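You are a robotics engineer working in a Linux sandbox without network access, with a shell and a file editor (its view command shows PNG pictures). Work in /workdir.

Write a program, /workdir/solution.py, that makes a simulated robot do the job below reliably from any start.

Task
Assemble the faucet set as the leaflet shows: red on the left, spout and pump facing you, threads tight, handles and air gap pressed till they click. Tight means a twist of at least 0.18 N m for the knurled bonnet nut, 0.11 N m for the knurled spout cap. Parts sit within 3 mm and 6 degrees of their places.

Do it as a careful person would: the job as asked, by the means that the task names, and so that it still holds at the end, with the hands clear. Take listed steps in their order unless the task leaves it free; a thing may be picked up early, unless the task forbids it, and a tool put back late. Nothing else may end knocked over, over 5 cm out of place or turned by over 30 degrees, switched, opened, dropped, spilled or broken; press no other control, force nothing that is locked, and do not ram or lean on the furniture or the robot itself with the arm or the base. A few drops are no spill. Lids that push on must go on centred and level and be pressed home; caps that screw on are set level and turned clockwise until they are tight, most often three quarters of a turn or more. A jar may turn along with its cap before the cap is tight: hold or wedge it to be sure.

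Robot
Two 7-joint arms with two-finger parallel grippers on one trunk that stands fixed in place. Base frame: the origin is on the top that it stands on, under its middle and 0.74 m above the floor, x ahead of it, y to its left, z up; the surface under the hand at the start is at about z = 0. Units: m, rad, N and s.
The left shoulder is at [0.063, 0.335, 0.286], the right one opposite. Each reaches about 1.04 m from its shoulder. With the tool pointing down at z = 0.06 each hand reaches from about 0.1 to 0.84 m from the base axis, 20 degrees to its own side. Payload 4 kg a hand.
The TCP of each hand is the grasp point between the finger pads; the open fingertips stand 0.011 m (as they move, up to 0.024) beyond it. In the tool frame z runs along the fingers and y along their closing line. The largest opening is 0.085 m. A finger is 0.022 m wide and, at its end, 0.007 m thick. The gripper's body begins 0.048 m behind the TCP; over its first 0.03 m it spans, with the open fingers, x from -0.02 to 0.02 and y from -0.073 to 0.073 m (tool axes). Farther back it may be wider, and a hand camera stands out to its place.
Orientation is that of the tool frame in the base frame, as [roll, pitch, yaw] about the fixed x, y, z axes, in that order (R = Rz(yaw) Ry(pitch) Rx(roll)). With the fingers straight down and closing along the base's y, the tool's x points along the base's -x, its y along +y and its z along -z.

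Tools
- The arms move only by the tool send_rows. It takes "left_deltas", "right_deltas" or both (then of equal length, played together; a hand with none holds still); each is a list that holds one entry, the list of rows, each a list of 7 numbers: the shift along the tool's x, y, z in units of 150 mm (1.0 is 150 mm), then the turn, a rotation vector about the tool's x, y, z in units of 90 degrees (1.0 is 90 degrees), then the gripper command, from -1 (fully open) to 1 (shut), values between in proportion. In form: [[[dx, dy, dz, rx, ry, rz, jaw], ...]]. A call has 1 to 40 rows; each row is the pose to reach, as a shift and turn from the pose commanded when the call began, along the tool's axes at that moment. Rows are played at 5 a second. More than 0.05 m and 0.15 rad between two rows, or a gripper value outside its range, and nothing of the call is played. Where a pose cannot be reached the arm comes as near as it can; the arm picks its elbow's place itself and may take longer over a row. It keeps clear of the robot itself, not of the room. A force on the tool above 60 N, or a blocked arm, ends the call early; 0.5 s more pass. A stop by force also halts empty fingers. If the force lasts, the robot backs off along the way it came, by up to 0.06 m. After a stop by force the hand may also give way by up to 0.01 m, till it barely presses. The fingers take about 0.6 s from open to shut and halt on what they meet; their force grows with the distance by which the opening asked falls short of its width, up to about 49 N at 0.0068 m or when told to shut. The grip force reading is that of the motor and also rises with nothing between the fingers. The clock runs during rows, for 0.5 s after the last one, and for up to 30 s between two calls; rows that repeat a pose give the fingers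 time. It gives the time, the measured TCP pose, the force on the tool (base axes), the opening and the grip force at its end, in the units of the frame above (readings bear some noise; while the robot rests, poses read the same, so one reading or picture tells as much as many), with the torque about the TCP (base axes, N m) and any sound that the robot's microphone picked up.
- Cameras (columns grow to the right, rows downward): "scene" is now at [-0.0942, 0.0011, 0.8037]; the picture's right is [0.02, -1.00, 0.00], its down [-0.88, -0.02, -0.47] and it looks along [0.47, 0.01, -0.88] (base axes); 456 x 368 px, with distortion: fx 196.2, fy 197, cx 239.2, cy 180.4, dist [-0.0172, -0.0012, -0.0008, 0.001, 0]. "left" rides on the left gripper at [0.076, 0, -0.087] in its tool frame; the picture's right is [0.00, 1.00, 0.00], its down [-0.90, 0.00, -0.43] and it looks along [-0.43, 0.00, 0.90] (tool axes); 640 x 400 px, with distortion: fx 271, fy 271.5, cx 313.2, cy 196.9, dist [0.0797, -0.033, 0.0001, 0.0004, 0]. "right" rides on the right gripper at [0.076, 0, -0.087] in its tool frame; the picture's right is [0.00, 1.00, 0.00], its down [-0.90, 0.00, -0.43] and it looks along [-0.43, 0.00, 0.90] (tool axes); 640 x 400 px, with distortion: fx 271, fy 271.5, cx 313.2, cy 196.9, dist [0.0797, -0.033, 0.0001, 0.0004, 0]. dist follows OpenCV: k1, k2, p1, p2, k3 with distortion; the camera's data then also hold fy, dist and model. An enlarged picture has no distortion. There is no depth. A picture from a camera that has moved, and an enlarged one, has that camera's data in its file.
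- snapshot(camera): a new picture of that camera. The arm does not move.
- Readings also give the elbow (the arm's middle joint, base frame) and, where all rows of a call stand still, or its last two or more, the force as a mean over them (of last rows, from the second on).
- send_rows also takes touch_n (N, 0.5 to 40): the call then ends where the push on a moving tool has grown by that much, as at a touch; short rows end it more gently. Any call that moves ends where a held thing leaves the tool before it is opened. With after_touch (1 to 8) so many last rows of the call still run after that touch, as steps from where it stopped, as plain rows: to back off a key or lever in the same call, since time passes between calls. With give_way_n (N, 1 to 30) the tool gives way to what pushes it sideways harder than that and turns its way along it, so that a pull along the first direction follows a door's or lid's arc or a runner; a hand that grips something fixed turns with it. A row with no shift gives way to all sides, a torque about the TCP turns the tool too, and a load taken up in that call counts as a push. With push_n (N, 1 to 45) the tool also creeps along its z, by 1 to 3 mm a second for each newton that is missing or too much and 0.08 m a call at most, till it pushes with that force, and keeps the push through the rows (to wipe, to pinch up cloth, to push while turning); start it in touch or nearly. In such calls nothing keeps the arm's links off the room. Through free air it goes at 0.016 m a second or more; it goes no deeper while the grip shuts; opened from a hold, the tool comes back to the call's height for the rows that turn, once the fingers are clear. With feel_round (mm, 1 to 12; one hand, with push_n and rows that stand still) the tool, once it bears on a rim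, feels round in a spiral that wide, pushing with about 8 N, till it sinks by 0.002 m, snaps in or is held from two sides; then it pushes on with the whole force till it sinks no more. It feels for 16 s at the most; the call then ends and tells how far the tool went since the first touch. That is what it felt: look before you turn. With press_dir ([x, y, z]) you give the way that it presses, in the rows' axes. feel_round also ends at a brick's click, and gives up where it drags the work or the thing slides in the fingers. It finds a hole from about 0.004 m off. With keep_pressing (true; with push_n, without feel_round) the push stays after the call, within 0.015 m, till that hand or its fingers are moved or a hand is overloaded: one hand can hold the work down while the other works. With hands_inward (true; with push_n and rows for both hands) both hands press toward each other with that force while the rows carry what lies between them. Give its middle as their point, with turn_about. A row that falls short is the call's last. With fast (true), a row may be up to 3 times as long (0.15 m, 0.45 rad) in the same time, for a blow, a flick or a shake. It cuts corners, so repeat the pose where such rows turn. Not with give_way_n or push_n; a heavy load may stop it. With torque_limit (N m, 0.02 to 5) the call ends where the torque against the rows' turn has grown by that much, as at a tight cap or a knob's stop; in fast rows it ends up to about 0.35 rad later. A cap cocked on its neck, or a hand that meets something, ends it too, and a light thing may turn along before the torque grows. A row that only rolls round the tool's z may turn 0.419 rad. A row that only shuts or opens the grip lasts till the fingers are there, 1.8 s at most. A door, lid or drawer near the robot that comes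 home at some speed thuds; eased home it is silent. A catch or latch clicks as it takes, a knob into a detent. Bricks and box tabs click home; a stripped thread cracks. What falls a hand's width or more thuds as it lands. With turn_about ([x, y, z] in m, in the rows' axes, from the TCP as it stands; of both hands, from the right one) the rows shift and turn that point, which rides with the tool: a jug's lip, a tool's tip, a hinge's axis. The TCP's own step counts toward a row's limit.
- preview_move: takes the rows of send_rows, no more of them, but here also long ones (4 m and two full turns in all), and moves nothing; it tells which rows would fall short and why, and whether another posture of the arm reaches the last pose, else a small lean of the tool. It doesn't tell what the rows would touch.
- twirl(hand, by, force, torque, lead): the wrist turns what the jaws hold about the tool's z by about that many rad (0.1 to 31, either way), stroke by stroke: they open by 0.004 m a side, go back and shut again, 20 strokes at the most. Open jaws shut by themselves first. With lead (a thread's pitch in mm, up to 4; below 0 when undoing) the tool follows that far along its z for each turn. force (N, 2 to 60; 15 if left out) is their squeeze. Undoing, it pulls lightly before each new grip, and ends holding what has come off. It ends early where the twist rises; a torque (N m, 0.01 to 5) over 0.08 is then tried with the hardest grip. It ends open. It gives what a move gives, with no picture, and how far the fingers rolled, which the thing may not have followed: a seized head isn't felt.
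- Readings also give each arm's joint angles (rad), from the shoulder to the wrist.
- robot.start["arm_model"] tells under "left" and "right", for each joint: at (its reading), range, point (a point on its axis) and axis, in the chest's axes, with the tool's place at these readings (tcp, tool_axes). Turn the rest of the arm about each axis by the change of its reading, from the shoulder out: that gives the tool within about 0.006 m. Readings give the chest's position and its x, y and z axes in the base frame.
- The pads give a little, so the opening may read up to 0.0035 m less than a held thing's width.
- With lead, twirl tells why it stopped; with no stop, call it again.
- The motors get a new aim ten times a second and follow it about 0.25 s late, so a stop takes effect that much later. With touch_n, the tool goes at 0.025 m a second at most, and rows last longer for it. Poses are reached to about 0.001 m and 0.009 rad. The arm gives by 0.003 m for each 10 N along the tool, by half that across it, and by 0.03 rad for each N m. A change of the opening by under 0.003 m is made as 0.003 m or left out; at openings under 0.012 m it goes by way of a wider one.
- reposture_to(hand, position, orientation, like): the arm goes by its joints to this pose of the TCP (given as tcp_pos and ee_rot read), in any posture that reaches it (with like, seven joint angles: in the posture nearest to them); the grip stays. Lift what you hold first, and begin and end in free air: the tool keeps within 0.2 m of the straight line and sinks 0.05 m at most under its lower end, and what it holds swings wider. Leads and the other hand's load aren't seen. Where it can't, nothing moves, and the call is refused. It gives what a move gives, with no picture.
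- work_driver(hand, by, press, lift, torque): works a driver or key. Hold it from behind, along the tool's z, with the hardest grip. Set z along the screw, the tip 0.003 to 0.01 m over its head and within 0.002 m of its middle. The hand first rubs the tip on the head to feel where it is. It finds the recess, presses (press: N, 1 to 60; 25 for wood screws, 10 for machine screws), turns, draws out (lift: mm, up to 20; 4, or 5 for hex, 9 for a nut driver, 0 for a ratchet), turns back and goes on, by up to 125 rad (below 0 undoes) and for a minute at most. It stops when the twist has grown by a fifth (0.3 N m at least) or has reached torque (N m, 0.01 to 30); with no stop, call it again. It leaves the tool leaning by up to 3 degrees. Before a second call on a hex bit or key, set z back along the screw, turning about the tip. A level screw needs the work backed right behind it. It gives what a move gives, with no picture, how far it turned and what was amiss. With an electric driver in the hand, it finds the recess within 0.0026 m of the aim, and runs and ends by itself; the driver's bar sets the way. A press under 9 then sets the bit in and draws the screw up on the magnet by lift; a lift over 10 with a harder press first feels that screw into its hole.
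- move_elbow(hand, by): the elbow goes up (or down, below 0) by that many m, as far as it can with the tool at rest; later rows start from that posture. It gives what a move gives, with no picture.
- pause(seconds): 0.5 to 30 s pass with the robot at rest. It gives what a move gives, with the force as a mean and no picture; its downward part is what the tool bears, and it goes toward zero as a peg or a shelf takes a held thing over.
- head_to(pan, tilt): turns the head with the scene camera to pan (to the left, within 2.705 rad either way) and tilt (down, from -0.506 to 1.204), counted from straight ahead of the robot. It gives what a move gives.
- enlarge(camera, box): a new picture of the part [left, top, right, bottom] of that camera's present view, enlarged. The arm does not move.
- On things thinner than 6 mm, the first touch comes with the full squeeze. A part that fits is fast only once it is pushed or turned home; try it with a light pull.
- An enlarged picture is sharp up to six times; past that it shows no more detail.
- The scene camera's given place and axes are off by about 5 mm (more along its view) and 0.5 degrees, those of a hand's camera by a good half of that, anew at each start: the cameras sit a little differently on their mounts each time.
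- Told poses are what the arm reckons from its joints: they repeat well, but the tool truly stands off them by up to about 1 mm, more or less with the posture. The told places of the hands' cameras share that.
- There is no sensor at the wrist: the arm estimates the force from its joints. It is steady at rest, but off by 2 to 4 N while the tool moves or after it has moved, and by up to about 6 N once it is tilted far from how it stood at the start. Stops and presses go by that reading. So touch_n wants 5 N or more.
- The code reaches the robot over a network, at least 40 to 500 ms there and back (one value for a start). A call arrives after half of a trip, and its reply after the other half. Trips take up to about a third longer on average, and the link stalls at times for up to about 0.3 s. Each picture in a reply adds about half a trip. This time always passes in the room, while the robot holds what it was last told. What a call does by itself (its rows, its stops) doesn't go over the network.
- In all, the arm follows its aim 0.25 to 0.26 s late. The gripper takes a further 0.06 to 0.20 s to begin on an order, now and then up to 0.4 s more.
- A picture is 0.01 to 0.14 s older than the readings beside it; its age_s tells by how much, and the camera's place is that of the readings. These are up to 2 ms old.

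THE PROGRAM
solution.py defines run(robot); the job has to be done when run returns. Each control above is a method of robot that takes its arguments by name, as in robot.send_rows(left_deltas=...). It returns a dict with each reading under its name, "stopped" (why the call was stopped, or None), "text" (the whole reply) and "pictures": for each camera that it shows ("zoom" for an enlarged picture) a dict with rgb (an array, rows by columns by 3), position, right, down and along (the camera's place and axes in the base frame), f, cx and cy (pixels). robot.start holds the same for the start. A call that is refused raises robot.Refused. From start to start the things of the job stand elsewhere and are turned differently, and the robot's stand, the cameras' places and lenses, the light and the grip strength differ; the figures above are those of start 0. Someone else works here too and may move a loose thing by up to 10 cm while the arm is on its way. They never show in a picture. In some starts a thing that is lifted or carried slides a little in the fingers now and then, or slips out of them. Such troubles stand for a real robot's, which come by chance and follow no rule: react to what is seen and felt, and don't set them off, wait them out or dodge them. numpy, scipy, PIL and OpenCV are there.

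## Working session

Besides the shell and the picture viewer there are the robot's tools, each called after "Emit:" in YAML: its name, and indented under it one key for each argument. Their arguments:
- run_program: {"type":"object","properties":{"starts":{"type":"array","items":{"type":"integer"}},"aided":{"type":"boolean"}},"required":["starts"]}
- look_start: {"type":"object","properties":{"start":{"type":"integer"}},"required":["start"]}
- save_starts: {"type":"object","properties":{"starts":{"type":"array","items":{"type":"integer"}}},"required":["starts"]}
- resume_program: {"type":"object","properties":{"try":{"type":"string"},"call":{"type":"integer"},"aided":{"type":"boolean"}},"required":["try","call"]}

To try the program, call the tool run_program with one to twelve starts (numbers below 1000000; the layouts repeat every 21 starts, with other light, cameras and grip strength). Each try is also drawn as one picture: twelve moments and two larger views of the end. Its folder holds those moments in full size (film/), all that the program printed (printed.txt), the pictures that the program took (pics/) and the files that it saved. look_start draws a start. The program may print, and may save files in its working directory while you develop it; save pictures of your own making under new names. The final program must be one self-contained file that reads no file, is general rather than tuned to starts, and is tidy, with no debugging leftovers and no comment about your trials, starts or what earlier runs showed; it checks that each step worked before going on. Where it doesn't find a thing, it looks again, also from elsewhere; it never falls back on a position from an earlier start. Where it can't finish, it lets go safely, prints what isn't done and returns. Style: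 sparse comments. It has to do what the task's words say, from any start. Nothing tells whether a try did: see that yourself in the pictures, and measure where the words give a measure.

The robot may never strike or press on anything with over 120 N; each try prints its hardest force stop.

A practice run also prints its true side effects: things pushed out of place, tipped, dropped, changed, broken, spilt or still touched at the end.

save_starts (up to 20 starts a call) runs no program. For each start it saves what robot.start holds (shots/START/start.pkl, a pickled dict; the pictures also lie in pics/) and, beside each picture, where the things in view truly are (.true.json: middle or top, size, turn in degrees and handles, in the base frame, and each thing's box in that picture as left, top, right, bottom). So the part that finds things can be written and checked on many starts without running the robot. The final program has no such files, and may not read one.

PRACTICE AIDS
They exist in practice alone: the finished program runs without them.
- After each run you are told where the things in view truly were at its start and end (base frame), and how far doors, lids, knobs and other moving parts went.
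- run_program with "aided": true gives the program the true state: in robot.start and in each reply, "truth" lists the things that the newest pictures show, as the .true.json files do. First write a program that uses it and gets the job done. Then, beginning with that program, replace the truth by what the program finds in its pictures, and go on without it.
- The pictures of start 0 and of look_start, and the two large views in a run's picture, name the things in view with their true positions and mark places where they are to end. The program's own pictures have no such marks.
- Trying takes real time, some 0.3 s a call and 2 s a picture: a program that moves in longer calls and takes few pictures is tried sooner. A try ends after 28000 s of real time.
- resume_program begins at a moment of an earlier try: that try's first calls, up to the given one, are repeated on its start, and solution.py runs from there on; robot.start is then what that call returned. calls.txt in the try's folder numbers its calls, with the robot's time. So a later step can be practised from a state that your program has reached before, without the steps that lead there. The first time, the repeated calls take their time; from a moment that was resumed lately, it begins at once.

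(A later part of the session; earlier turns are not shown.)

```bash
cd /workdir && cat src/60_worker.py
```

```text
# ---------------------------------------------------------------- moving and looking

class Worker:
    """Moves the hands over the bench and keeps its picture of the bench up to date."""

    def __init__(self, robot):
        self.cell = Cell(robot)
        self.arms = self.cell.arms
        self.bench = Bench(self.arms)
        self.active = None
        self.posts = []     # the survey's stations: arm, tool pose, posture, and views with the points that they show

    def lifted(self, arm, arcs):
        """The arcs, lifted over whatever stands in their way; first those that keep low and off the robot's columns."""
        relief, options = self.bench.relief(arm.load, columns=False), []
        hand = np.vstack([hand_points(arm.width), hand_points(arm.opening)])
        load = apply(arm.held, arm.load.shape.hull()) if arm.load else np.zeros((0, 3))
        for arc in arcs:
            lifts = [max(relief.sunk(apply(T, np.vstack([hand, load])), 0.024) + 0.02, 0) for T in arc]
            route = [shift(z=lift) @ T for lift, T in zip(ndimage.maximum_filter1d(lifts, 3), arc)]
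            brushes = sum(self.bench.body.sunk(apply(T, hand), 0.024) > 0 for T in route)
            strikes = sum(self.bench.body.sunk(apply(T, load), 0.008) > 0 for T in route)
            options.append((max(*lifts, 0.15) + 0.03 * brushes + strikes, route))
        return [route for _, route in sorted(options, key=lambda option: option[0])]

    def routes(self, arm, T, q):
        """Ways to T along arcs of the joints."""
        half = (arm.joints + q) / 2
        middle = arm.links.forward(half)[0]
        vias = [arm.links.inverse(pose((0.42, y, 0.33), R), half, 1.0)[0] for y in (middle[1, 3] / 2, 0.25 * arm.side)
                for R in (middle[:3, :3], downward(yaw_of(middle))[:3, :3])]
        arcs = [[arm.links.forward(a + (b - a) * t)[0] for a, b in zip(postures, postures[1:])
                 for t in np.linspace(0, 1, int(np.abs(b - a).max() / 0.08) + 2)]
                for postures in [(arm.joints, q)] + [(arm.joints, via, q) for via in vias if via is not None]]
        return [route + [T] for route in self.lifted(arm, [[arm.aim, *arc[1:-1], T] for arc in arcs])]

    def escapes(self, arm):
        """Short ways out of a corner, towards open space."""
        way = (0.42, 0.2 * arm.side, 0.42) - arm.aim[:3, 3]
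        out = unit((arm.aim[:3, 3] - arm.links.shoulder) * [1, 1, 0])
        steps = [way * (0.45, 0.45, 0.8), 0.1 * out + 0.03 * EZ, 0.1 * EX + 0.03 * EZ, 0.1 * unit(way * [1, 1, 0]), 0.08 * EZ]
        return self.lifted(arm, [[pose(step * t) @ arm.aim for t in np.linspace(0, 1, 6)] for step in steps])

    def travel(self, arm, T, q, opening=OPEN):
        def move(*poses, step=0.045):
            arrived = arm.line(*poses, step=step)
            if self.cell.reading['stopped']:
                raise Trouble('the arm met something on its way')
            return arrived

        if self.active not in (None, arm):
            self.park(self.active)
        self.active = arm
        move(*self.lifted(arm, [[arm.aim]])[0], step=0.03)
        if not arm.load:
            arm.opening = opening
        for _ in range(4):
            route = next(filter(arm.reaches, self.routes(arm, T, q)), None)
            if route and move(*route):
                break
            move(*next(filter(arm.reaches, self.escapes(arm)), [arm.aim]))
        else:
            if not (arm.jump(at_height(T, max(T[2, 3], 0.4)), q) and move(T)):
                self.bench.misses.append((arm, T))
                raise Trouble('the arm did not get there')
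        if np.abs(arm.joints - q).max() > 0.8:
            arm.jump(T, q)

    def park(self, arm):
        T = shift(0.2, 0.62 * arm.side, 0.42) @ downward(0.6 * arm.side)
        self.active = arm
        self.travel(arm, T, arm.links.inverse(T, arm.joints)[0])
        self.active = None

    def look(self, arm, points, *ignored):
        """A view of the points, knowing what hides them: the robot, its load and other things."""
        view = self.cell.photograph(arm.name, arm.pose @ arm.camera, points)
        if arm.load:
            arm.load.pose = arm.pose @ arm.held
        view.robot = view.depths([(finger_shape(arm.width), arm.pose), (limb_shape(600), pose()),
                                  *self.arms[0].limbs, *self.arms[1].limbs])
        things, k = view.depths(self.bench.things(*ignored)), 2 * int(0.003 * view.f / view.project(points)[1].mean()) + 1
        view.front = np.min([view.robot, things, cv2.erode(things, np.ones((k, k), np.uint8)) + 0.01], axis=0)
        return view

    def overlook(self, point, height, arms=None, yaws=range(-180, 180, 30), slant=pose()):
        """Brings a camera to a new place over the point, looking down past the fingers; gives its arm."""
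        relief, options = self.bench.relief(), []
        for arm, yaw, lean, more in itertools.product(arms or self.arms, yaws, (0, 10, 20, 30), (0, 0.08)):
            inward = unit((arm.links.shoulder - point) * [1, 1, 0])
            T = (pose(point) @ slant @ turn(np.cross(EZ, inward), lean * DEG) @ shift(z=height + more)
                 @ downward(yaw * DEG, -13 * DEG) @ pose(-arm.camera[:3, 3]))
            q, strain = arm.links.inverse(T, arm.joints)
            hand, other = apply(T, hand_points(OPEN)), arm.links.shoulder[:2] * [1, -1]
            if q is not None and relief.sunk(hand, 0.024) < -0.02 and np.linalg.norm(hand[:, :2] - other, axis=1).min() > 0.09:
                cost = strain + lean / 10 + 60 * more + 0.1 * np.abs(q - arm.joints).sum() + (arm is not self.active)
                options.append((cost + 9 * (near(T, arm.pose, 0.06, 1.0) + self.bench.missed(arm, T)), arm, T, q))
        if not options:
            raise Trouble('no camera gets there')
        _, arm, T, q = min(options, key=lambda option: option[0])
        self.travel(arm, T, q)
        return arm

    def find_deck(self):
        """Finds the deck roughly, with the head's camera."""
        bench, whole = self.bench, Shape(2)
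        whole.skin = np.vstack([bench.deck.skin, bench.valve.skin[::4]])
        for pan in (0.0, 0.45, -0.45):
            self.cell.call('head_to', pan=pan, tilt=1.05)
            eye = eye_of(self.cell.call('snapshot', camera='scene')['pictures']['scene'])
            middle = eye[:3, 3] - eye[:3, 2] * eye[2, 3] / eye[2, 2]
            view = self.cell.photograph('scene', eye, box_around(middle, (0.21, 0.42, 0)))
            for _, T in Plan(view, middle, (0.25, 0.4)).search(whole, pose(), np.arange(-45, 46, 3) * DEG, 2):
                T = fit(view, [(bench.valve, T), (bench.deck, T)], spreads(6, 6, 2, 0.1, 0.1, 2), T) @ T
                colour, share = colouring(view, bench.valve, T)
                if agreement(view, [(bench.valve, T)]) * colour > 0.3 and share > 0.9:
                    bench.pose = shift(*T[:2, 3]) @ turn(EZ, yaw_of(T))
                    return
        raise Trouble('the deck is not to be seen')

    def find_mount(self, arm):
        """Finds how the camera sits on the hand, from the edges of the open pads."""
        for x in (-0.15, -0.12, 0.1):
            self.overlook(apply(self.bench.pose, (x, 0.3 * arm.side, 0)), 0.42, [arm])
            tool, pads = arm.pose, pad_shape(arm.width)
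            view = self.look(arm, apply(tool, box_around((0, 0, 0), (0.012, OPEN / 2 + 0.015, 0.02))))
            view.front = view.depths([])
            frame, spread = pose(tool[:3, 3], view.eye[:3, :3]), spreads(2, 2, 3, 0.25, 0.25, 0.25)
            starts = [pose(depth * MM * view.eye[:3, 2]) @ tool for depth in (0, -4, 4)]
            seen = [fit(view, [(pads, T)], spread, frame, rounds=(1, 0.4, 0.15, 0, 0)) @ T for T in starts]
            scores = [agreement(view, [(pads, T)], 0) for T in seen]
            if max(scores) > 0.6:
                self.cell.mounts[arm.name] = (self.cell.mounts[arm.name] @ inv(view.eye) @ tool
                                              @ inv(seen[np.argmax(scores)]) @ view.eye)
                return
        raise Trouble('the hand camera does not show its fingers')

    def sight_deck(self, arm):
        """The deck's x, y and yaw, as the arm's camera sees them from opposite sides."""
        bench = self.bench
        for yaw in (0, 180):
            self.overlook(apply(bench.pose, (0, 0, 0.1)), 0.3, [arm], range(yaw - 45, yaw + 46, 15))
            view = self.look(arm, apply(bench.pose, box_around((0, 0, 0.11), (0.05, 0.21, 0.03))))
            view.front = view.robot
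            T = bench.pose
            for far, angle in ((5, 2.5), (2, 1), (0.7, 0.3)):
                T = fit(view, [(bench.valve, T), (bench.deck, T)], spreads(far, far, 0.3, 0.05, 0.05, angle), T) @ T
            if agreement(view, [(bench.valve, T), (bench.deck, T)]) > 0.5:
                yield *T[:2, 3], yaw_of(T)

    def guesses(self, view, parts, fallen=False):
        """Poses of the parts in the view, each with its merit."""
        bench, plan, found = self.bench, Plan(view, *view.footprint()), []
        levels = LEVELS if fallen and view.pixels(apply(bench.pose, bench.deck.hull(0.02)))[2].any() else LEVELS[:1]
        lies = [(part, level, shift(z=level) @ part.resting(rest)) for part in parts
                for rest in part.rests[:None if fallen else part.usual] for level in levels]
        for part, level, T in lies + [(part, 0, T) for part in parts for T in part.stands]:
            for score, guess in plan.search(part.shape, T, part.yaws(T), 3):
                points = apply(guess, part.shape.hull())
                if level not in bench.levels(points.mean(0)):
                    continue
                seen = match(view, part.shape, [(guess, spreads(3, 3, 0.5, 0.3, 0.3, 4))], rounds=(1, 0))
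                if seen.plausible(0.42) and seen.share > 0.15:
                    refuted = any(np.linalg.norm(seen.pose[:3, 3] - place) < 0.025 for place in part.refuted)
                    doubt = 0.2 * (refuted or bench.amid_clutter(points)) + 0.1 * (level > 0)
                    found.append((seen.likeness * (score * seen.colour * seen.share) ** 0.3 - doubt, part, seen.pose, view))
        return found

    def identify(self, guesses, least=0.36):
        """Gives each part the best pose that no other explains better."""
        for merit, part, T, view in sorted(guesses, key=lambda guess: -guess[0]):
            if part.pose is None and merit > least:
                points, others = apply(T, part.shape.hull(0.006)), [p for p in self.bench.parts if p.pose is not None]
                covered = view.depths([(p.shape, p.pose) for p in others if not p.fitted])[view.pixels(points)[0]] < 8
                if covered.mean() < 0.6 and all((cKDTree(p.points(0.006)).query(points)[0] < 0.008).mean() < 0.25
                                                for p in others):
                    self.bench.locate(part, T)

    def survey(self):
        bench, decks, self.posts = self.bench, [], []
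        self.find_deck()
        for arm in self.arms:
            self.find_mount(arm)
            decks += self.sight_deck(arm)
            if decks:
                x, y, yaw = np.mean(decks, axis=0)
                bench.pose = shift(x, y) @ turn(EZ, yaw)
            for y in (0.15 * arm.side, 0.43 * arm.side):
                self.overlook(apply(bench.pose, (0.02, y, 0)), 0.47, [arm], [90 * arm.side + d for d in (0, -10, 10)])
                boxes = [apply(bench.pose, box_around((x, y, 0), (0.25, 0.17, 0))) for x in (-0.1, 0.16)]
                self.posts.append((arm, arm.aim, arm.joints, [(self.look(arm, box), box) for box in boxes]))
        if not decks:
            raise Trouble('the valve body is not where it seemed to be')
        views = [view for *_, sights in self.posts for view, _ in sights]
        self.identify([guess for view in views for guess in self.guesses(view, bench.parts)])
        for view in views:
            bench.note(view)
            parts = view.depths([(p.shape, p.pose) for p in bench.parts if p.pose is not None])
            view.tones[cv2.erode(parts, np.ones((7, 7), np.uint8)) < 8] = 9
            view.colours = None

    def revisits(self, parts, around):
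        """Guesses from the survey's stations, the nearest first; fallen parts count only where something has changed."""
        for arm, T, q, sights in sorted(self.posts, key=lambda post: abs(post[3][0][1][:, 1].mean() - around[1])):
            self.travel(arm, T, q)
            found = []
            for earlier, box in sights:
                view = self.look(arm, box)
                found += self.guesses(view, parts)
                view.keep_new(earlier)
                found += self.guesses(view, parts, True)
            yield found

    def scans(self, parts, around):
        """Guesses from all over the bench and in under the deck, the likeliest places first."""
        bench = self.bench
        looks = [((x, y, 0), 0.44, 0, 0.18) for x in (-0.22, 0.04, 0.28) for y in (-0.45, -0.15, 0.15, 0.45)]
        looks += [((0.04 * side, y, 0), 0.34, 42 * side, 0.12) for side in (-1, 1) for y in (-0.11, 0.11)]
        looks = [(apply(bench.pose, point), *rest) for point, *rest in looks]
        looks.sort(key=lambda look: bench.bare[cells(box_around(look[0], (0.08, 0.1, 0)))].mean() + abs(look[2])
                   if around is None else np.linalg.norm(look[0] - around))
        for point, height, slant, half in looks:
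            with contextlib.suppress(Trouble):
                arm = self.overlook(point, height, slant=turn(bench.pose[:3, 1], slant * DEG))
                view = self.look(arm, box_around(point, (half, half, 0)))
                yield self.guesses(view, parts, True)
                bench.note(view)

    def seek(self, part):
        """Looks for the part, however it lies; a doubtful find counts only after a whole round."""
        part.lose()
        parts = [p for p in self.bench.parts if p.pose is None and (p is part or p.last is None)]
        for search in [self.revisits] * (part.last is not None) + [self.scans]:
            found = []
            for guesses in search(parts, part.last):
                found += guesses
                self.identify(found, 0.62)
                if part.pose is not None:
                    return
            self.identify(found)
            if part.pose is not None:
                return
        raise Trouble(f'the {part.name} is nowhere to be seen')

    def tumbles(self, view, part):
        """Fits of the part in each way that it can lie, where the view shows its middle."""
        eye, middle, level = view.eye[:3, 3], part.middle, self.bench.level(part)
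        if part.order == 1:
            rolled = part.settled(part.pose @ turn(EZ, np.pi), level)
            yield match(view, part.shape, [(rolled, spreads(4, 4, 0.3, 0.3, 0.3, 10))])
        for rest in part.rests:
            T = shift(z=level) @ part.resting(rest)
            over = eye + (middle - eye) * (eye - apply(T, part.shape.hull().mean(0)))[2] / (eye - middle)[2]
            yaws = part.yaws(T)
            for yaw in yaws[::len(yaws) // 14 + 1]:
                yield match(view, part.shape, [(shift(*over[:2]) @ turn(EZ, yaw) @ T, spreads(4, 4, 0.3, 0.3, 0.3, 10))])

    def confirm(self, arm, part):
        """Looks closely at the part where it was last seen; tells whether it is there."""
        bench, close = self.bench, spreads(3, 3, 0.3, 0.3, 0.3, 3)
        view = self.look(arm, box_around(part.points(0.01), 0.02 if part.handled else 0.008), part)
        flat = part.settled(part.pose, bench.level(part))
        trials = [(flat, close)] * int(near(flat, part.pose, 0.008, 10 * DEG))
        trials += [(part.pose, close), (part.pose, spreads(4, 4, 2, 5, 5, 5))]
        seen = match(view, part.shape, trials + [(part.pose, spreads(8, 8, 5, 12, 12, 12))] * part.handled)
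        if part.order == 2 and seen.edge < 0.75:
            # A long plate also fits fairly well when it is off along its length.
            slid = [part.settled(seen.pose, bench.level(part)) @ shift(x * MM) for x in (0, 15, -15, 30, -30, 45, -45)]
            seen = match(view, part.shape, [(seen.pose, close)] + [(T, spreads(5, 5, 0.3, 0.3, 0.3, 3)) for T in slid])
        if part.handled:
            other = match(view, part.shape, [(max(self.tumbles(view, part), key=lambda seen: seen.weight).pose, close)])
            seen = other if other.weight > seen.weight + 0.2 and other.plausible() else seen
        for twin in [p for p in bench.parts if p.plain and part.plain and p is not part and not p.fitted]:
            other = match(view, twin.shape, [(at_height(seen.pose, 0), spreads(5, 5, 0.5, 0.3, 0.3, 3))])
            if other.plausible(max(seen.edge + 0.1, 0.6)):
                bench.locate(twin, other.pose)
                return False
        if there := seen.plausible(0.5) and seen.weight > (4.2 if part.plain else 2.5) * np.sqrt(seen.share):
            bench.locate(part, seen.pose)
            flat = part.settled(part.pose, level := bench.level(part))
            if part.points()[:, 2].min() < level - 0.001 and near(flat, part.pose, 0.004, 4 * DEG):
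                bench.locate(part, flat)
        return there

    def spot(self, arm, part):
        """Looks at the part and its surroundings, and for it if it has gone; tells whether it is in view."""
        if not self.confirm(arm, part):
            part.lose(refute=True)
            self.seek(part)
            return False
        self.bench.note(self.look(arm, box_around(part.points(0.02), (0.11, 0.11, 0)), part))
        return True

    def sight_load(self, arm):
        """Measures how the part sits in the fingers."""
        part, tool = arm.load, arm.pose
        points = apply(arm.held, part.shape.hull(0.008))
        view = self.look(arm, apply(tool, box_around(points[np.abs(points[:, 0]) < 0.08], 0.008)), part)
        frame, spread = tool @ shift(z=0.008), spreads(1.5, 0.3, 2, 0.5, 3, 0.5)
        fresh = arm.shown is None
        before = arm.held if fresh else arm.shown
        trials = [(tool @ before, spreads(1.5, 0.5, 1.5, 0.4, 1, 0.7) if fresh else spread / 30), (tool @ before, spread)]
        trials += [(frame @ turn(EY, tilt * DEG) @ inv(frame) @ tool @ before, 2.5 * spread) for tilt in (0, 15, -15, 35, -35)]
        seen = match(view, part.shape, trials, frame, 0.08)
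        if seen.share < 0.15:
            return
        changed = fresh or seen.trial > 0
        if seen.trial > 1:
            seen = match(view, part.shape, [(seen.pose, spread)], frame)
        if seen.edge < 0.4 or seen.colour < 0.1:
            raise Trouble('it cannot be made out in the fingers')
        if changed:
            # The camera judges distance poorly, so a change along its line of sight counts for less.
            arm.shown, grasp = inv(tool) @ seen.pose, EZ * 0.008
            ray, moved = unit(grasp - arm.camera[:3, 3]), (apply(arm.shown @ inv(before), grasp) - grasp) / MM
            doubt = np.diag([1.5, 0.3, 0.5] if fresh else [2, 1, 2]) + np.outer(*[np.cross(ray, np.cross(moved, ray))] * 2)
            noise = 0.04 * np.eye(3) + (3 if fresh else 1) * np.outer(ray, ray)
            unheeded = noise @ np.linalg.solve(doubt + noise, moved) * MM
            arm.held = pose((arm.held - before)[:3, 3] - unheeded) @ arm.shown
        part.pose = tool @ arm.held

    def sight_place(self, arm, part, error=pose(), doubt=1.5):
        """By how much the part's place, as the camera sees it from here, is off its reckoned pose."""
        bench = self.bench
        centre = bench.place(part)[:3, 3] + EZ * part.entry * MM / 2
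        view = self.look(arm, box_around(centre, (0.035, 0.035, 0.015 + part.entry * MM / 2)))
        firm = [p for p in bench.parts if p.fitted and p is not part and p.order not in (1, 2)]
        view.front = np.minimum(view.robot, view.depths([(p.shape, p.pose) for p in bench.parts
                                                         if p not in firm and p.pose is not None]))
        things = [(bench.valve, bench.pose), (bench.deck, bench.pose)] + [(p.shape, p.pose) for p in firm]
        found = fit(view, [(shape, error @ T) for shape, T in things],
                    spreads(doubt, doubt, 0.2, 0.02, 0.02, 0.1), pose(centre)) @ error
        return found if agreement(view, [(shape, found @ T) for shape, T in things]) > 0.4 else error
```

```bash
cd /workdir && cat src/40_arm.py
```

```text
# ---------------------------------------------------------------- arms

OPEN = 0.085


def spin(axis, angles):
    return Rotation.from_rotvec(np.multiply.outer(angles, axis)).as_matrix()


def zyz(R):
    """Both sets of z-y-z angles of each rotation."""
    a = np.stack([np.arctan2(R[:, 1, 2], R[:, 0, 2]), np.arccos(np.clip(R[:, 2, 2], -1, 1)),
                  np.arctan2(R[:, 2, 1], -R[:, 2, 0])], -1)
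    return a, wrap(a * [1, -1, 1] + [np.pi, 0, np.pi])


class Linkage:
    """The arm as a ball joint, a hinge and a ball joint."""
    SWIVELS = np.linspace(-1.2, 1.2, 13) + 0.01

    def __init__(self, model, chest):
        T, points, axes = pose(), [], []
        for point, axis, at in zip(model['point'], model['axis'], model['at']):
            points.append(apply(T, point))
            axes.append(T[:3, :3] @ axis)
            T = T @ about(point, turn(axis, -at))
        self.signs = np.sign(np.sum(axes, 1))
        self.shoulder = np.array([*points[0][:2], points[1][2]]) + chest
        self.lengths = np.diff([points[1][2], points[3][2], points[5][2], apply(T, model['tcp'])[2]])
        self.flange = T[:3, :3] @ np.transpose(model['tool_axes'])
        self.low, self.high = np.transpose(model['range'])

    def forward(self, q):
        """The tool's pose, and the places of shoulder, elbow and wrist."""
        R, points = np.eye(3), [self.shoulder]
        for i, angle in enumerate(q * self.signs):
            R = R @ turn(EY if i % 2 else EZ, angle)[:3, :3]
            if i % 2:
                points.append(points[-1] + R[:, 2] * self.lengths[i // 2])
        return pose(points[3], R @ self.flange), np.array(points[:3])

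    def inverse(self, T, near=None, pull=0.1):
        """The easiest posture for a pose and its strain, or None."""
        upper, fore, hand = self.lengths
        reach = T[:3, 3] - hand * T[:3, 2] - self.shoulder
        d = np.linalg.norm(reach)
        bend = np.arccos(np.clip((d * d - upper ** 2 - fore ** 2) / (2 * upper * fore), -1, 1))
        if not 0.3 < bend < self.high[3] - 0.06:
            return None, np.inf
        u = reach / d
        up = unit(EZ - u[2] * u)
        along = (d * d + upper ** 2 - fore ** 2) / (2 * d)
        out = np.outer(np.cos(self.SWIVELS), up) + np.outer(np.sin(self.SWIVELS), np.cross(u, up))
        z = (along * u + np.sqrt(upper ** 2 - along ** 2) * out) / upper
        y = np.cross(out, u)
        arm = np.stack([np.cross(y, z), y, z], -1)
        wrist = zyz((arm @ turn(EY, bend)[:3, :3]).transpose(0, 2, 1) @ T[:3, :3] @ self.flange.T)[0]
        q = np.vstack([np.column_stack([s, np.full(len(s), bend), wrist]) for s in zyz(arm)]) * self.signs
        room = np.minimum(q - self.low, self.high - q)
        strain = 4 * (np.maximum(0.5 - room, 0) ** 2).sum(1) + np.tile(self.SWIVELS ** 2, 2)
        strain += 0.1 * q[:, 2] ** 2 + 4 * np.maximum(0.5 - q[:, 5], 0) ** 2
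        forearm = self.shoulder + np.linspace(upper * z, np.tile(reach, (len(z), 1)), 5)
        for column, clear in (((0, 0), 0.125), (self.shoulder[:2] * [1, -1], 0.17)):
            strain += 300 * np.tile(np.maximum(clear - np.linalg.norm(forearm[..., :2] - column, axis=2).min(0), 0), 2)
        strain[np.delete(room, 3, 1).min(1) < 0.08] = np.inf
        best = np.argmin(strain if near is None else strain + pull * ((q - near) ** 2).sum(1))
        return (q[best], strain[best]) if np.isfinite(strain[best]) else (None, np.inf)


class Arm:
    def __init__(self, cell, name):
        start = cell.robot.start
        self.cell, self.name, self.side = cell, name, 1 if name == 'left' else -1
        self.links = Linkage(start['arm_model'][name], np.array(start['chest position']))
        self.aim, self.opening = self.pose, OPEN
        self.camera = inv(self.pose) @ eye_of(start['pictures'][name])
        self.load = None        # the part in the fingers
        self.held = pose()      # its pose in the tool's frame
        self.shown = None       # that pose as the camera last showed it

    def read(self, key):
        return np.array(self.cell.reading[f'{self.name}_{key}'])

    @property
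    def pose(self):
        return pose(self.read('tcp_pos'), Rotation.from_euler('xyz', self.read('ee_rot')).as_matrix())

    @property
    def joints(self):
        return self.read('joint angles')

    @property
    def width(self):
        return float(self.read('grip_width'))

    @property
    def force(self):
        return self.read('wrist_force')

    @property
    def limbs(self):
        """Its column, upper arm and forearm as shapes at their poses."""
        joints = np.vstack([self.links.shoulder * [1, 1, 0], self.links.forward(self.joints)[1]])
        return [(limb_shape(round(np.linalg.norm(b - a) / MM)), pointing(a / MM, b - a))
                for a, b in zip(joints, joints[1:])]

    def call(self, name, aim=None, **arguments):
        """Makes a call that moves the arm; tells whether it ran to its end."""
        reply = self.cell.call(name, **arguments)
        short = reply['stopped'] or 'out of reach' in reply['text']
        self.aim = self.pose if short or aim is None else aim
        if self.load and ('left the tool' in reply['text'] or self.width < 0.003):
            raise Lost('it slipped out of the fingers')
        return not short

    def rows(self, poses):
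        """The poses as rows, with rotation vectors that run on smoothly past half a turn."""
        jaw, rows, last = float(np.clip(1 - 2 * self.opening / OPEN, -1, 1)), [], np.zeros(3)
        for D in [inv(self.aim) @ T for T in poses]:
            r = rotvec(D)
            last = min(r, r - 2 * np.pi * unit(r), key=lambda r: np.linalg.norm(r - last))
            rows.append([*map(float, D[:3, 3] / 0.15), *map(float, last / (np.pi / 2)), jaw])
        return {self.name + '_deltas': [rows]}

    def reaches(self, poses):
        poses = poses[::-1][::len(poses) // 40 + 1][::-1]
        return 'every row is in reach' in self.cell.call('preview_move', **self.rows(poses))['text']

    def play(self, poses, **options):
        for i in range(0, len(poses), 40):
            some = poses[i:i + 40]
            if not self.call('send_rows', None if 'push_n' in options else some[-1], **self.rows(some), **options):
                return False
        return True

    def line(self, *goals, step=0.04, swing=0.14, **options):
        poses, here = [], self.aim
        for goal in goals:
            far, angle = gap(here, goal)
            count = max(1, int(np.ceil(max(far / step, angle / swing))))
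            poses += [blend(here, goal, (i + 1) / count) for i in range(count)]
            here = goal
        return self.play(poses, **options)

    def go(self, *goals, **options):
        if not self.line(*goals, **options):
            raise Trouble('the hand could not get there')

    def feel(self, *goals, step=0.004, force=9):
        """Moves slowly through the goals; tells whether it got there without a touch."""
        return self.line(*goals, step=step, swing=0.03, touch_n=force)

    def push(self, force, rows=10, **options):
        self.play([self.aim] * rows, push_n=force, press_dir=(-self.aim[2, :3]).tolist(), **options)

    def jaws(self, opening):
        self.opening = opening
        self.play([self.aim])
        return self.width

    def jump(self, T, q):
        return self.call('reposture_to', T, hand=self.name, position=T[:3, 3].tolist(), like=q.tolist(),
                         orientation=Rotation.from_matrix(T[:3, :3]).as_euler('xyz').tolist())


class Cell:
    """The robot with its latest readings and its cameras."""

    def __init__(self, robot):
        self.robot, self.reading, self.clicked = robot, dict(robot.start), False
        self.arms = [Arm(self, 'left'), Arm(self, 'right')]
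        self.lenses = robot.start['pictures']
        self.wood = {name: bench_tone(picture) for name, picture in self.lenses.items()}
        self.mounts = {name: pose() for name in self.lenses}

    def call(self, name, **arguments):
        try:
            reply = getattr(self.robot, name)(**arguments)
        except self.robot.Refused as refusal:
            reply = {'stopped': 'refused', 'text': str(refusal)}
        self.reading.update(reply)
        self.clicked |= 'snap' in reply['text']
        return reply

    def photograph(self, camera, eye, points):
        """An enlarged picture of the points, as far as the camera at eye has them in its field."""
        lens = self.lenses[camera]
        size = np.array(lens['rgb'].shape[1::-1])
        p = apply(inv(eye @ self.mounts[camera]), points)
        uv = np.clip((lens['cx'], lens['cy']) + lens['f'] * p[:, :2] / np.maximum(p[:, 2:], 0.02), 0, size)
        half = size / 2 * np.clip(((np.ptp(uv, axis=0) + 12) / size).max(), 0.2, 1)
        middle = np.clip((uv.min(0) + uv.max(0)) / 2, half, size - half)
        box = np.round([*(middle - half), *(middle + half)]).astype(int).tolist()
        picture = self.call('enlarge', camera=camera, box=box)['pictures']['zoom']
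        return View(picture, eye_of(picture) @ self.mounts[camera], self.wood[camera])
```

```bash
cd /workdir && cat src/50_bench.py
```

```text
# ---------------------------------------------------------------- the bench and plans on it

CELL, CORNER, CELLS = 0.002, np.array([-0.2, -1.0]), (600, 1000)
ROOF = 0.064                # the deck's underside
LEVELS = (0, 0.084, 0.104)  # the tops of bench, deck and deck plate
TAKE_RISE, PUT_RISE = 0.14, 0.06
TAKE_GAPS = (0.007, 0.0035)


def cells(points):
    at = np.clip(((points[..., :2] - CORNER) / CELL).astype(int), 0, np.array(CELLS) - 1)
    return at[..., 0], at[..., 1]


def disc(radius):
    return cv2.getStructuringElement(cv2.MORPH_ELLIPSE, (2 * round(radius / CELL) + 1,) * 2)


class Relief:
    """The height of everything on the bench, also widened by several margins."""
    MARGINS = (0, 0.002, 0.004, 0.008, 0.014, 0.024)
    PRICES = (np.inf, 16, 6, 2.5, 0.8, 0.25, 0)

    def __init__(self, ground, points):
        self.ground, self.points = ground, points
        self.layers = self.widened(points)
        self.top = self.layers[0]

    def widened(self, points):
        top = self.ground.copy()
        np.maximum.at(top, cells(points), points[:, 2].astype(np.float32))
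        return [cv2.dilate(top, disc(margin)) for margin in self.MARGINS]

    def floors(self):
        """The layers of what is lower than the deck."""
        return self.widened(self.points[self.points[:, 2] < ROOF - 0.0005])

    def sunk(self, points, margin):
        return (self.layers[self.MARGINS.index(margin)][cells(points)] - points[..., 2]).max(initial=-1)

    def touching(self, points):
        return (self.layers[1][cells(points)] > points[..., 2]).sum()

    def price(self, points, tucked=False):
        """The price of the least margin round the points; tucked ones may be under the deck."""
        at, z = cells(points), points[..., 2] - 0.001
        for i, margin in enumerate(self.MARGINS):
            clear = self.layers[i][at] < z
            if tucked:
                clear |= (self.floors[i][at] < z) & (z < ROOF - 0.003 - margin)
            if not clear.all():
                return self.PRICES[i]
        return 0


@dataclasses.dataclass
class Stance:
    """A tool pose to work at, with the poses and posture to come from."""
    cost: float = np.inf
    tool: np.ndarray = None
    entry: np.ndarray = None
    hover: np.ndarray = None
    posture: np.ndarray = None
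    opening: float = OPEN


@dataclasses.dataclass
class Move:
    """A way to take a part and slide it free; with a width of 0, to push it with shut fingers."""
    cost: float = np.inf
    arm: Arm = None
    width: float = 0.0
    take: Stance = None
    slide: np.ndarray = None
    seats: bool = False


def cheapest(options):
    return min(options, key=lambda option: option.cost, default=Stance())


class Bench:
    def __init__(self, arms):
        self.arms, self.parts, self.pose = arms, catalogue(), None
        self.valve, self.deck, self.jig = valve_shape(), deck_shape(), jig_shape()
        self.misses = []    # arms with tool poses at which something went wrong
        axes = [c + CELL * (np.arange(n) + 0.5) for c, n in zip(CORNER, CELLS)]
        self.grid = np.stack(np.meshgrid(*axes, 0, indexing='ij'), -1)[:, :, 0].astype(np.float32)
        self.bare, self.cluttered = np.zeros((2, *CELLS), bool)
        feet = [np.zeros(3)] + [arm.links.shoulder for arm in arms]
        away = np.min([np.linalg.norm(self.grid[..., :2] - foot[:2], axis=2) for foot in feet], axis=0)
        self.body, self.shaded = Relief((away < 0.048) * np.float32(0.36), -EZ[None]), away < 0.1

    def place(self, part):
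        return self.pose @ shift(0, *np.array(part.place) * MM) @ turn(EZ, part.facing)

    def seated(self, part, rise=0.0):
        """The part's pose, put straight over its place but turned as it is."""
        return pose(self.place(part)[:3, 3] + EZ * rise) @ turn(EZ, yaw_of(part.pose))

    def things(self, *without):
        fixed = [(shape, self.pose) for shape in (self.valve, self.deck, self.jig) if self.pose is not None]
        return fixed + [(p.shape, p.pose) for p in self.parts if p not in without and p.pose is not None]

    def covers(self, points, margin=0.0):
        """Whether the points are over the bench."""
        return (np.abs(apply(inv(self.pose), points)[..., :2]) < np.array([0.44, 0.64]) - margin).all(-1)

    def under(self, points):
        """Which of the points are under the deck, or nearly."""
        return (np.abs(apply(inv(self.pose), points)) < (0.066, 0.226, ROOF)).all(-1)

    def levels(self, point):
        """The heights on which a part at this point may lie."""
        x, y = np.abs(apply(inv(self.pose), point)[:2])
        return LEVELS[:1 + (x < 0.063 and y < 0.223) + (x < 0.031 and y < 0.133)]

    def level(self, part):
        return min(self.levels(part.middle), key=lambda level: abs(level - part.points()[:, 2].min()))

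    def locate(self, part, T):
        if not part.order:
            x = inv(T)[:3, :3] @ (EX if abs(T[2, 2]) > 0.95 else np.cross(EZ, T[:3, 2]))
            T = T @ turn(EZ, np.arctan2(x[1], x[0]))
        part.pose, footprint = T, np.zeros(CELLS, np.uint8)
        footprint[cells(part.points())] = 1
        self.cluttered &= cv2.dilate(footprint, disc(0.012)) == 0

    def amid_clutter(self, points):
        """Whether the points lie on an unknown thing that is much bigger than they are."""
        labels, at = ndimage.label(self.cluttered)[0], cells(points)
        counts = np.bincount(labels[at], minlength=2)
        label = counts[1:].argmax() + 1
        return counts[label] > 0.5 * len(points) and (labels == label).sum() > 4 * len(set(zip(*at)))

    def note(self, view):
        """Marks where the view shows bare bench, and where something that is no known thing."""
        at, _, inside = view.pixels(self.grid)
        known = np.minimum(view.robot, view.depths(self.things()))
        k = 2 * int(0.004 * view.f / view.eye[2, 3]) + 1
        inside &= (cv2.erode(known, np.ones((k, k), np.uint8))[at] > 8) & self.covers(self.grid)
        wood = view.colours[WOOD][at] > 0.4
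        steep = np.linalg.norm(self.grid[..., :2] - view.eye[:2, 3], axis=2) < 0.5 * view.eye[2, 3]
        self.cluttered[inside] = (~wood & (steep | ~self.bare))[inside]
        self.bare[inside] = ~self.cluttered[inside]

    def clutter(self):
        """Heights for unknown things: those that hide the far edge are tall, and a wide one is the leaning leaflet."""
        if self.pose is None:
            return np.zeros(CELLS, np.float32)
        mask = cv2.morphologyEx((self.cluttered & ~self.shaded).astype(np.uint8), cv2.MORPH_OPEN, disc(0.006))
        mask = ndimage.binary_fill_holes(mask).astype(np.uint8)
        _, labels, stats, _ = cv2.connectedComponentsWithStats(mask)
        wide = (stats[labels, cv2.CC_STAT_WIDTH] * CELL > 0.25) & (mask > 0)
        run = np.zeros(CELLS, np.float32)
        for i in np.flatnonzero(wide.any(1)):
            run[i] = wide[i] * (CELL + ndimage.maximum_filter1d(run[i - 1], 2 * (i % 2) + 1))
        tall = np.isin(labels, labels[(mask > 0) & ~self.covers(self.grid + EX * 0.02)])
        return np.select([wide, tall], [np.minimum(0.02 + 2.3 * run, 0.29), 0.29], mask * 0.08).astype(np.float32)

    def relief(self, without=None, columns=True):
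        points = [apply(T, shape.skin[:, :3]) for shape, T in self.things(without)]
        return Relief(np.maximum(self.body.top * columns, self.clutter()), np.vstack(points + [-EZ]))

    def room(self, relief, height):
        """How good each cell is to work at: far from all that is higher than height, and in easy reach."""
        taken = (relief.top > height) | ~self.covers(self.grid, 0.03)
        room = np.minimum(cv2.distanceTransform((~taken).astype(np.uint8), cv2.DIST_L2, 5) * CELL, 0.13)
        reach = np.array([np.linalg.norm(self.grid[..., :2] - arm.links.shoulder[:2], axis=2) for arm in self.arms])
        room -= 0.2 * np.maximum(0.22 - self.grid[..., 0], 0)
        return room - 0.3 * np.maximum(np.abs(reach - 0.47) - 0.14, 0).min(0) - 0.02 * reach.max(0)

    def entry(self, T, opening):
        """The pose from which the last of the way to T runs along the fingers, and whether it leads under the deck."""
        fingers = finger_shape(opening).hull(0.01)
        if T[2, 3] > ROOF + 0.02 or not self.under(apply(T, fingers)).any():
            return T @ shift(z=-0.035), False
        ways = [T @ shift(z=-depth) for depth in (0.035, 0.055, 0.075, 0.1)]
        return next((way for way in ways if not self.under(apply(way, fingers)).any()), ways[-1]), True

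    def missed(self, arm, T):
        return sum(other is arm and near(T, miss, 0.03, 0.45) for other, miss in self.misses)

    def stance(self, arm, relief, T, width, rise, gaps=(0.0035,)):
        """What it costs the arm to come down from rise above T and work there."""
        if T[2, 2] > 0.05:
            return Stance()
        options, (entry, tucked) = [], self.entry(T, min(width + 2 * gaps[0], OPEN) if width else 0)
        for room in gaps:
            hand = hand_points(opening := min(width + 2 * room, OPEN) if width else 0)
            price = relief.price(apply(T, hand), tucked)
            if price < np.inf:
                price = max(price, relief.price(apply((T + entry) / 2, hand), tucked), relief.price(apply(entry, hand)))
            options.append((price + 300 * (gaps[0] - room), opening))
        price, opening = min(options)
        q, strain = arm.links.inverse(T) if price < np.inf else (None, 0)
        if q is None:
            return Stance()
        forearm = np.linspace(*arm.links.forward(q)[1][1:], 8)[:, None] + circle(1, 1) * 0.035 - EZ * 0.05
        if relief.sunk(forearm, 0.024) > 0:
            return Stance()
        price += 0.6 * (np.pi - lean_of(T)) ** 2 + 20 * max(np.linalg.norm(T[:3, 3] - arm.links.shoulder) - 0.68, 0)
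        price += 4 * self.missed(arm, T)
        inward = unit((arm.links.shoulder - T[:3, 3]) * [1, 1, 0])
        for nearer in (0, 0.04):
            hover = at_height(pose(inward * nearer) @ entry, T[2, 3] + rise)
            above, more = arm.links.inverse(hover, q, 1.0)
            if above is not None and np.abs(above - q).max() < 1.0:
                return Stance(price + (strain + more) / 2 + 50 * nearer, T, entry, hover, above, opening)
        return Stance()

    def slides(self, part, relief):
        """The shifts, shortest first, after which the part can be lifted clear of the deck."""
        points, under = part.points(0.005), self.under
        if not under(points).any() or points[:, 2].min() > 0.015:
            return [np.zeros(3)]
        found = []
        for way in circle(1, 0.39):
            steps = np.outer(np.arange(0.01, 0.16, 0.005), way)
            paths = points + steps[:, None] + EZ * 0.004
            blocked = under(paths).any(1)
            if not blocked[-1]:
                count = np.argmin(blocked) + 2
                path = paths[:count][~under(paths[:count])]
                inward = np.diff(under(paths[:count]).sum(1)).max(initial=0) > 3
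                if not inward and relief.sunk(path, 0.002) < 0:
                    found.append(steps[:count][-1])
        return sorted(found, key=np.linalg.norm)

    def take(self, arm, relief, part, T, grip, slides=(np.zeros(3),)):
        best = cheapest(self.stance(arm, relief, T @ S @ grip.tool, grip.width, TAKE_RISE, TAKE_GAPS) for S in part.twins)
        for slide in slides if best.cost < np.inf else ():
            if relief.price(apply(pose(slide) @ best.tool, hand_points(grip.width))) < np.inf:
                return Move(grip.cost + best.cost, arm, grip.width, best, slide)
        return Move()

    def seatings(self, part, relief):
        """The poses in which the part may go on, each with the price of turning it afterwards."""
        place = self.place(part)
        found = [(0, place @ S) for S in part.twins]
        jutting = part.shape.hull()[np.linalg.norm(part.shape.hull()[:, :2], axis=1) > 0.03]
        for way in (1, -1) if part.order == 1 else ():
            yaws = itertools.takewhile(lambda yaw: relief.sunk(apply(place @ turn(EZ, yaw), jutting), 0.008) < 0,
                                       way * np.arange(15, 166, 15) * DEG)
            found += [(2 + abs(yaw), place @ turn(EZ, yaw)) for yaw in list(yaws)[1::2]]
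        return found + [(price + 1, shift(z=part.sinks * MM) @ T) for price, T in found if part.sinks]

    def layings(self, part, relief, held=None):
        """Poses in which the part may be let go on the bench, each with the price of going on from it."""
        found, merit = [], self.room(relief, 0)
        seaters = self.puts(part, relief, [grip for grip in part.grips if grip.seats], self.seatings(part, relief),
                            part.entry * MM + PUT_RISE)
        ways = [part.resting(rest) for rest in part.rests] + ([] if held is None else [downward() @ held])
        for _ in range(4):
            spot = self.grid[np.unravel_index(merit.argmax(), CELLS)].astype(float)
            merit[np.linalg.norm(self.grid - spot, axis=2) < 0.15] = -1
            for (i, T), yaw in itertools.product(enumerate(ways), np.arange(0, 2 * np.pi, np.pi / 4)):
                goal = part.shape.standing(pose(spot) @ turn(EZ, yaw) @ T)
                price = relief.price(apply(goal, part.shape.hull(0.008)) + EZ * 0.003)
                if price < 1:
                    onward = self.best_move(part, goal, relief, seaters).cost if i < len(part.rests) else np.inf
                    price += min(onward, 20 + 3 * lean_of(T) + 10 * (i == len(part.rests)))
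                    twins = part.twins[::1 if part.order else 2] if 0.3 < lean_of(T) < 2.8 else [pose()]
                    found += [(price + 800 * rise, shift(z=rise) @ goal @ S) for S in twins
                              for rise in ([0] if held is None else [0, 0.004, 0.012, 0.03])]
        return found

    def put(self, arm, relief, tool, width, goals, rise):
        best = Stance()
        for price, goal in sorted(goals, key=lambda option: option[0]):
            if price < best.cost:
                stance = self.stance(arm, relief, goal @ tool, width, rise)
                best = cheapest([best, dataclasses.replace(stance, cost=stance.cost + price)])
        return best

    def puts(self, part, relief, grips, goals, rise):
        """The arms and grips that get the part to one of the goals, the cheapest first."""
        found = [(self.put(arm, relief, grip.tool, grip.width, goals, rise).cost, arm, grip)
                 for arm, grip in itertools.product(self.arms, grips)]
        return sorted((option for option in found if option[0] < np.inf), key=lambda option: option[0] + option[2].cost)

    def best_move(self, part, T, relief, puts, slides=(np.zeros(3),)):
        best = Move()
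        for price, arm, grip in puts:
            if price + grip.cost < best.cost:
                move = self.take(arm, relief, part, T, grip, slides)
                best = cheapest([best, dataclasses.replace(move, cost=move.cost + price)])
        return best

    def pushers(self, part, way, aside):
        """Poses of the shut hand behind the part, or in one of its holes, for a push that way."""
        points, middle = part.points(0.004), part.middle * [1, 1, 0] + aside * np.cross(EZ, way)
        across = (points - middle) @ np.cross(EZ, way)
        ahead = ((points - middle) @ way)[np.abs(across) < 0.006]
        if not len(ahead) or aside and np.ptp(across) < 0.06:
            return
        behind = ahead.min()
        leans = [pose()] + [turn(axis, lean * DEG) for axis in circle(1, 1) for lean in (15, 30, 45)]
        for side, lean in itertools.product(range(4), leans):
            T = lean @ downward(np.arctan2(way[1], way[0]) + side * np.pi / 2) @ shift(z=-tip_reach(0))
            T = shift(z=-apply(T, hand_points(0))[:, 2].min()) @ T
            for back, up in itertools.product((0.017, 0.026), (0.003, 0.007)):
                yield pose(middle + way * (behind - back) + EZ * up) @ T, back - 0.011
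            for hook in part.hooks if lean_of(lean) == 0 and lean_of(part.pose) < 0.1 else ():
                yield pose(apply(part.pose, hook) * [1, 1, 0] + EZ * 0.014) @ T, 0

    def nudges(self, part, relief, aside):
        """Pushes with shut fingers, so far aside of its middle, priced by the room that they leave the part."""
        everything, room, points = self.relief(), self.room(relief, 0.03), part.points(0.004) + EZ * 0.002

        def gain(step):
            return room[cells(points + step)].mean() - room[cells(points)].mean()

        for way in circle(1, 0.39):
            steps = list(itertools.takewhile(lambda step: relief.touching(points + step) <= relief.touching(points),
                                             np.outer(np.arange(0.015, 0.24, 0.01), way)))
            tried = sum(np.linalg.norm(part.middle - at) < 0.015 and way @ other > 0.7 for at, other in part.pushes)
            push, drag = (max(some, key=gain, default=0 * way) for some in (steps[:7], steps))
            for (T, run_up), arm in itertools.product(self.pushers(part, way, aside) if gain(drag) > 0.004 else (), self.arms):
                take = self.stance(arm, everything if run_up else relief, T, 0, TAKE_RISE)
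                for step in np.outer((1, 0.75, 0.5), push if run_up else drag) if take.cost < np.inf else ():
                    stroke = step + way * run_up
                    price = relief.price(apply(T, hand_points(0)) + np.linspace(0 * way, stroke, 10)[:, None])
                    if price < np.inf and gain(step) > 0.003 and arm.links.inverse(pose(stroke) @ T)[0] is not None:
                        yield Move(take.cost + price + 6 * tried - 150 * gain(step), arm, 0, take, stroke)

    def plan(self, part, seat=True):
        """The best way to take the part to its place or, failing that, to a better one on the bench."""
        relief = self.relief(part)
        slides = self.slides(part, relief)
        grips = [grip for grip in part.grips
                 if any(self.take(arm, relief, part, part.pose, grip, slides).cost < np.inf for arm in self.arms)]
        puts = self.puts(part, relief, [grip for grip in grips if grip.seats and seat], self.seatings(part, relief),
                         part.entry * MM + PUT_RISE)
        best = dataclasses.replace(self.best_move(part, part.pose, relief, puts, slides), seats=True)
        if grips and best.cost > 12:
            puts = self.puts(part, relief, grips, self.layings(part, relief), PUT_RISE)
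            move = self.best_move(part, part.pose, relief, puts, slides)
            best = move if move.cost + 6 < best.cost else best
        if best.cost < np.inf and best.take.cost < 15:
            return best
        pushes = (cheapest(self.nudges(part, relief, aside * MM)) for aside in (0, 12, -12, 24, -24))
        return next((move for move in pushes if move.cost < np.inf), best)

    def neighbour(self, part):
        """The loose part that lies nearest to this one, if it is near enough to be in the way."""
        tree = cKDTree(part.points(0.006))
        gaps = {p: tree.query(p.points(0.006))[0].min() for p in self.parts
                if p is not part and p.pose is not None and not p.fitted}
        return min((p for p in gaps if gaps[p] < 0.07), key=gaps.get, default=None)

    def follow(self, move, part, before):
        """The move, adapted to where the part is now seen; None if it no longer suits."""
        tool = move.take.tool
        T = min((part.pose @ S @ inv(before) @ tool for S in part.twins), key=lambda T: gap(T, tool)[1])
        take = self.stance(move.arm, self.relief(part), T, move.width, TAKE_RISE, TAKE_GAPS)
        if near(T, tool, 0.02, 0.3) and take.cost < move.take.cost + (20 if near(T, tool, 0.003, 0.1) else 4):
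            return dataclasses.replace(move, take=take)
        return None
```

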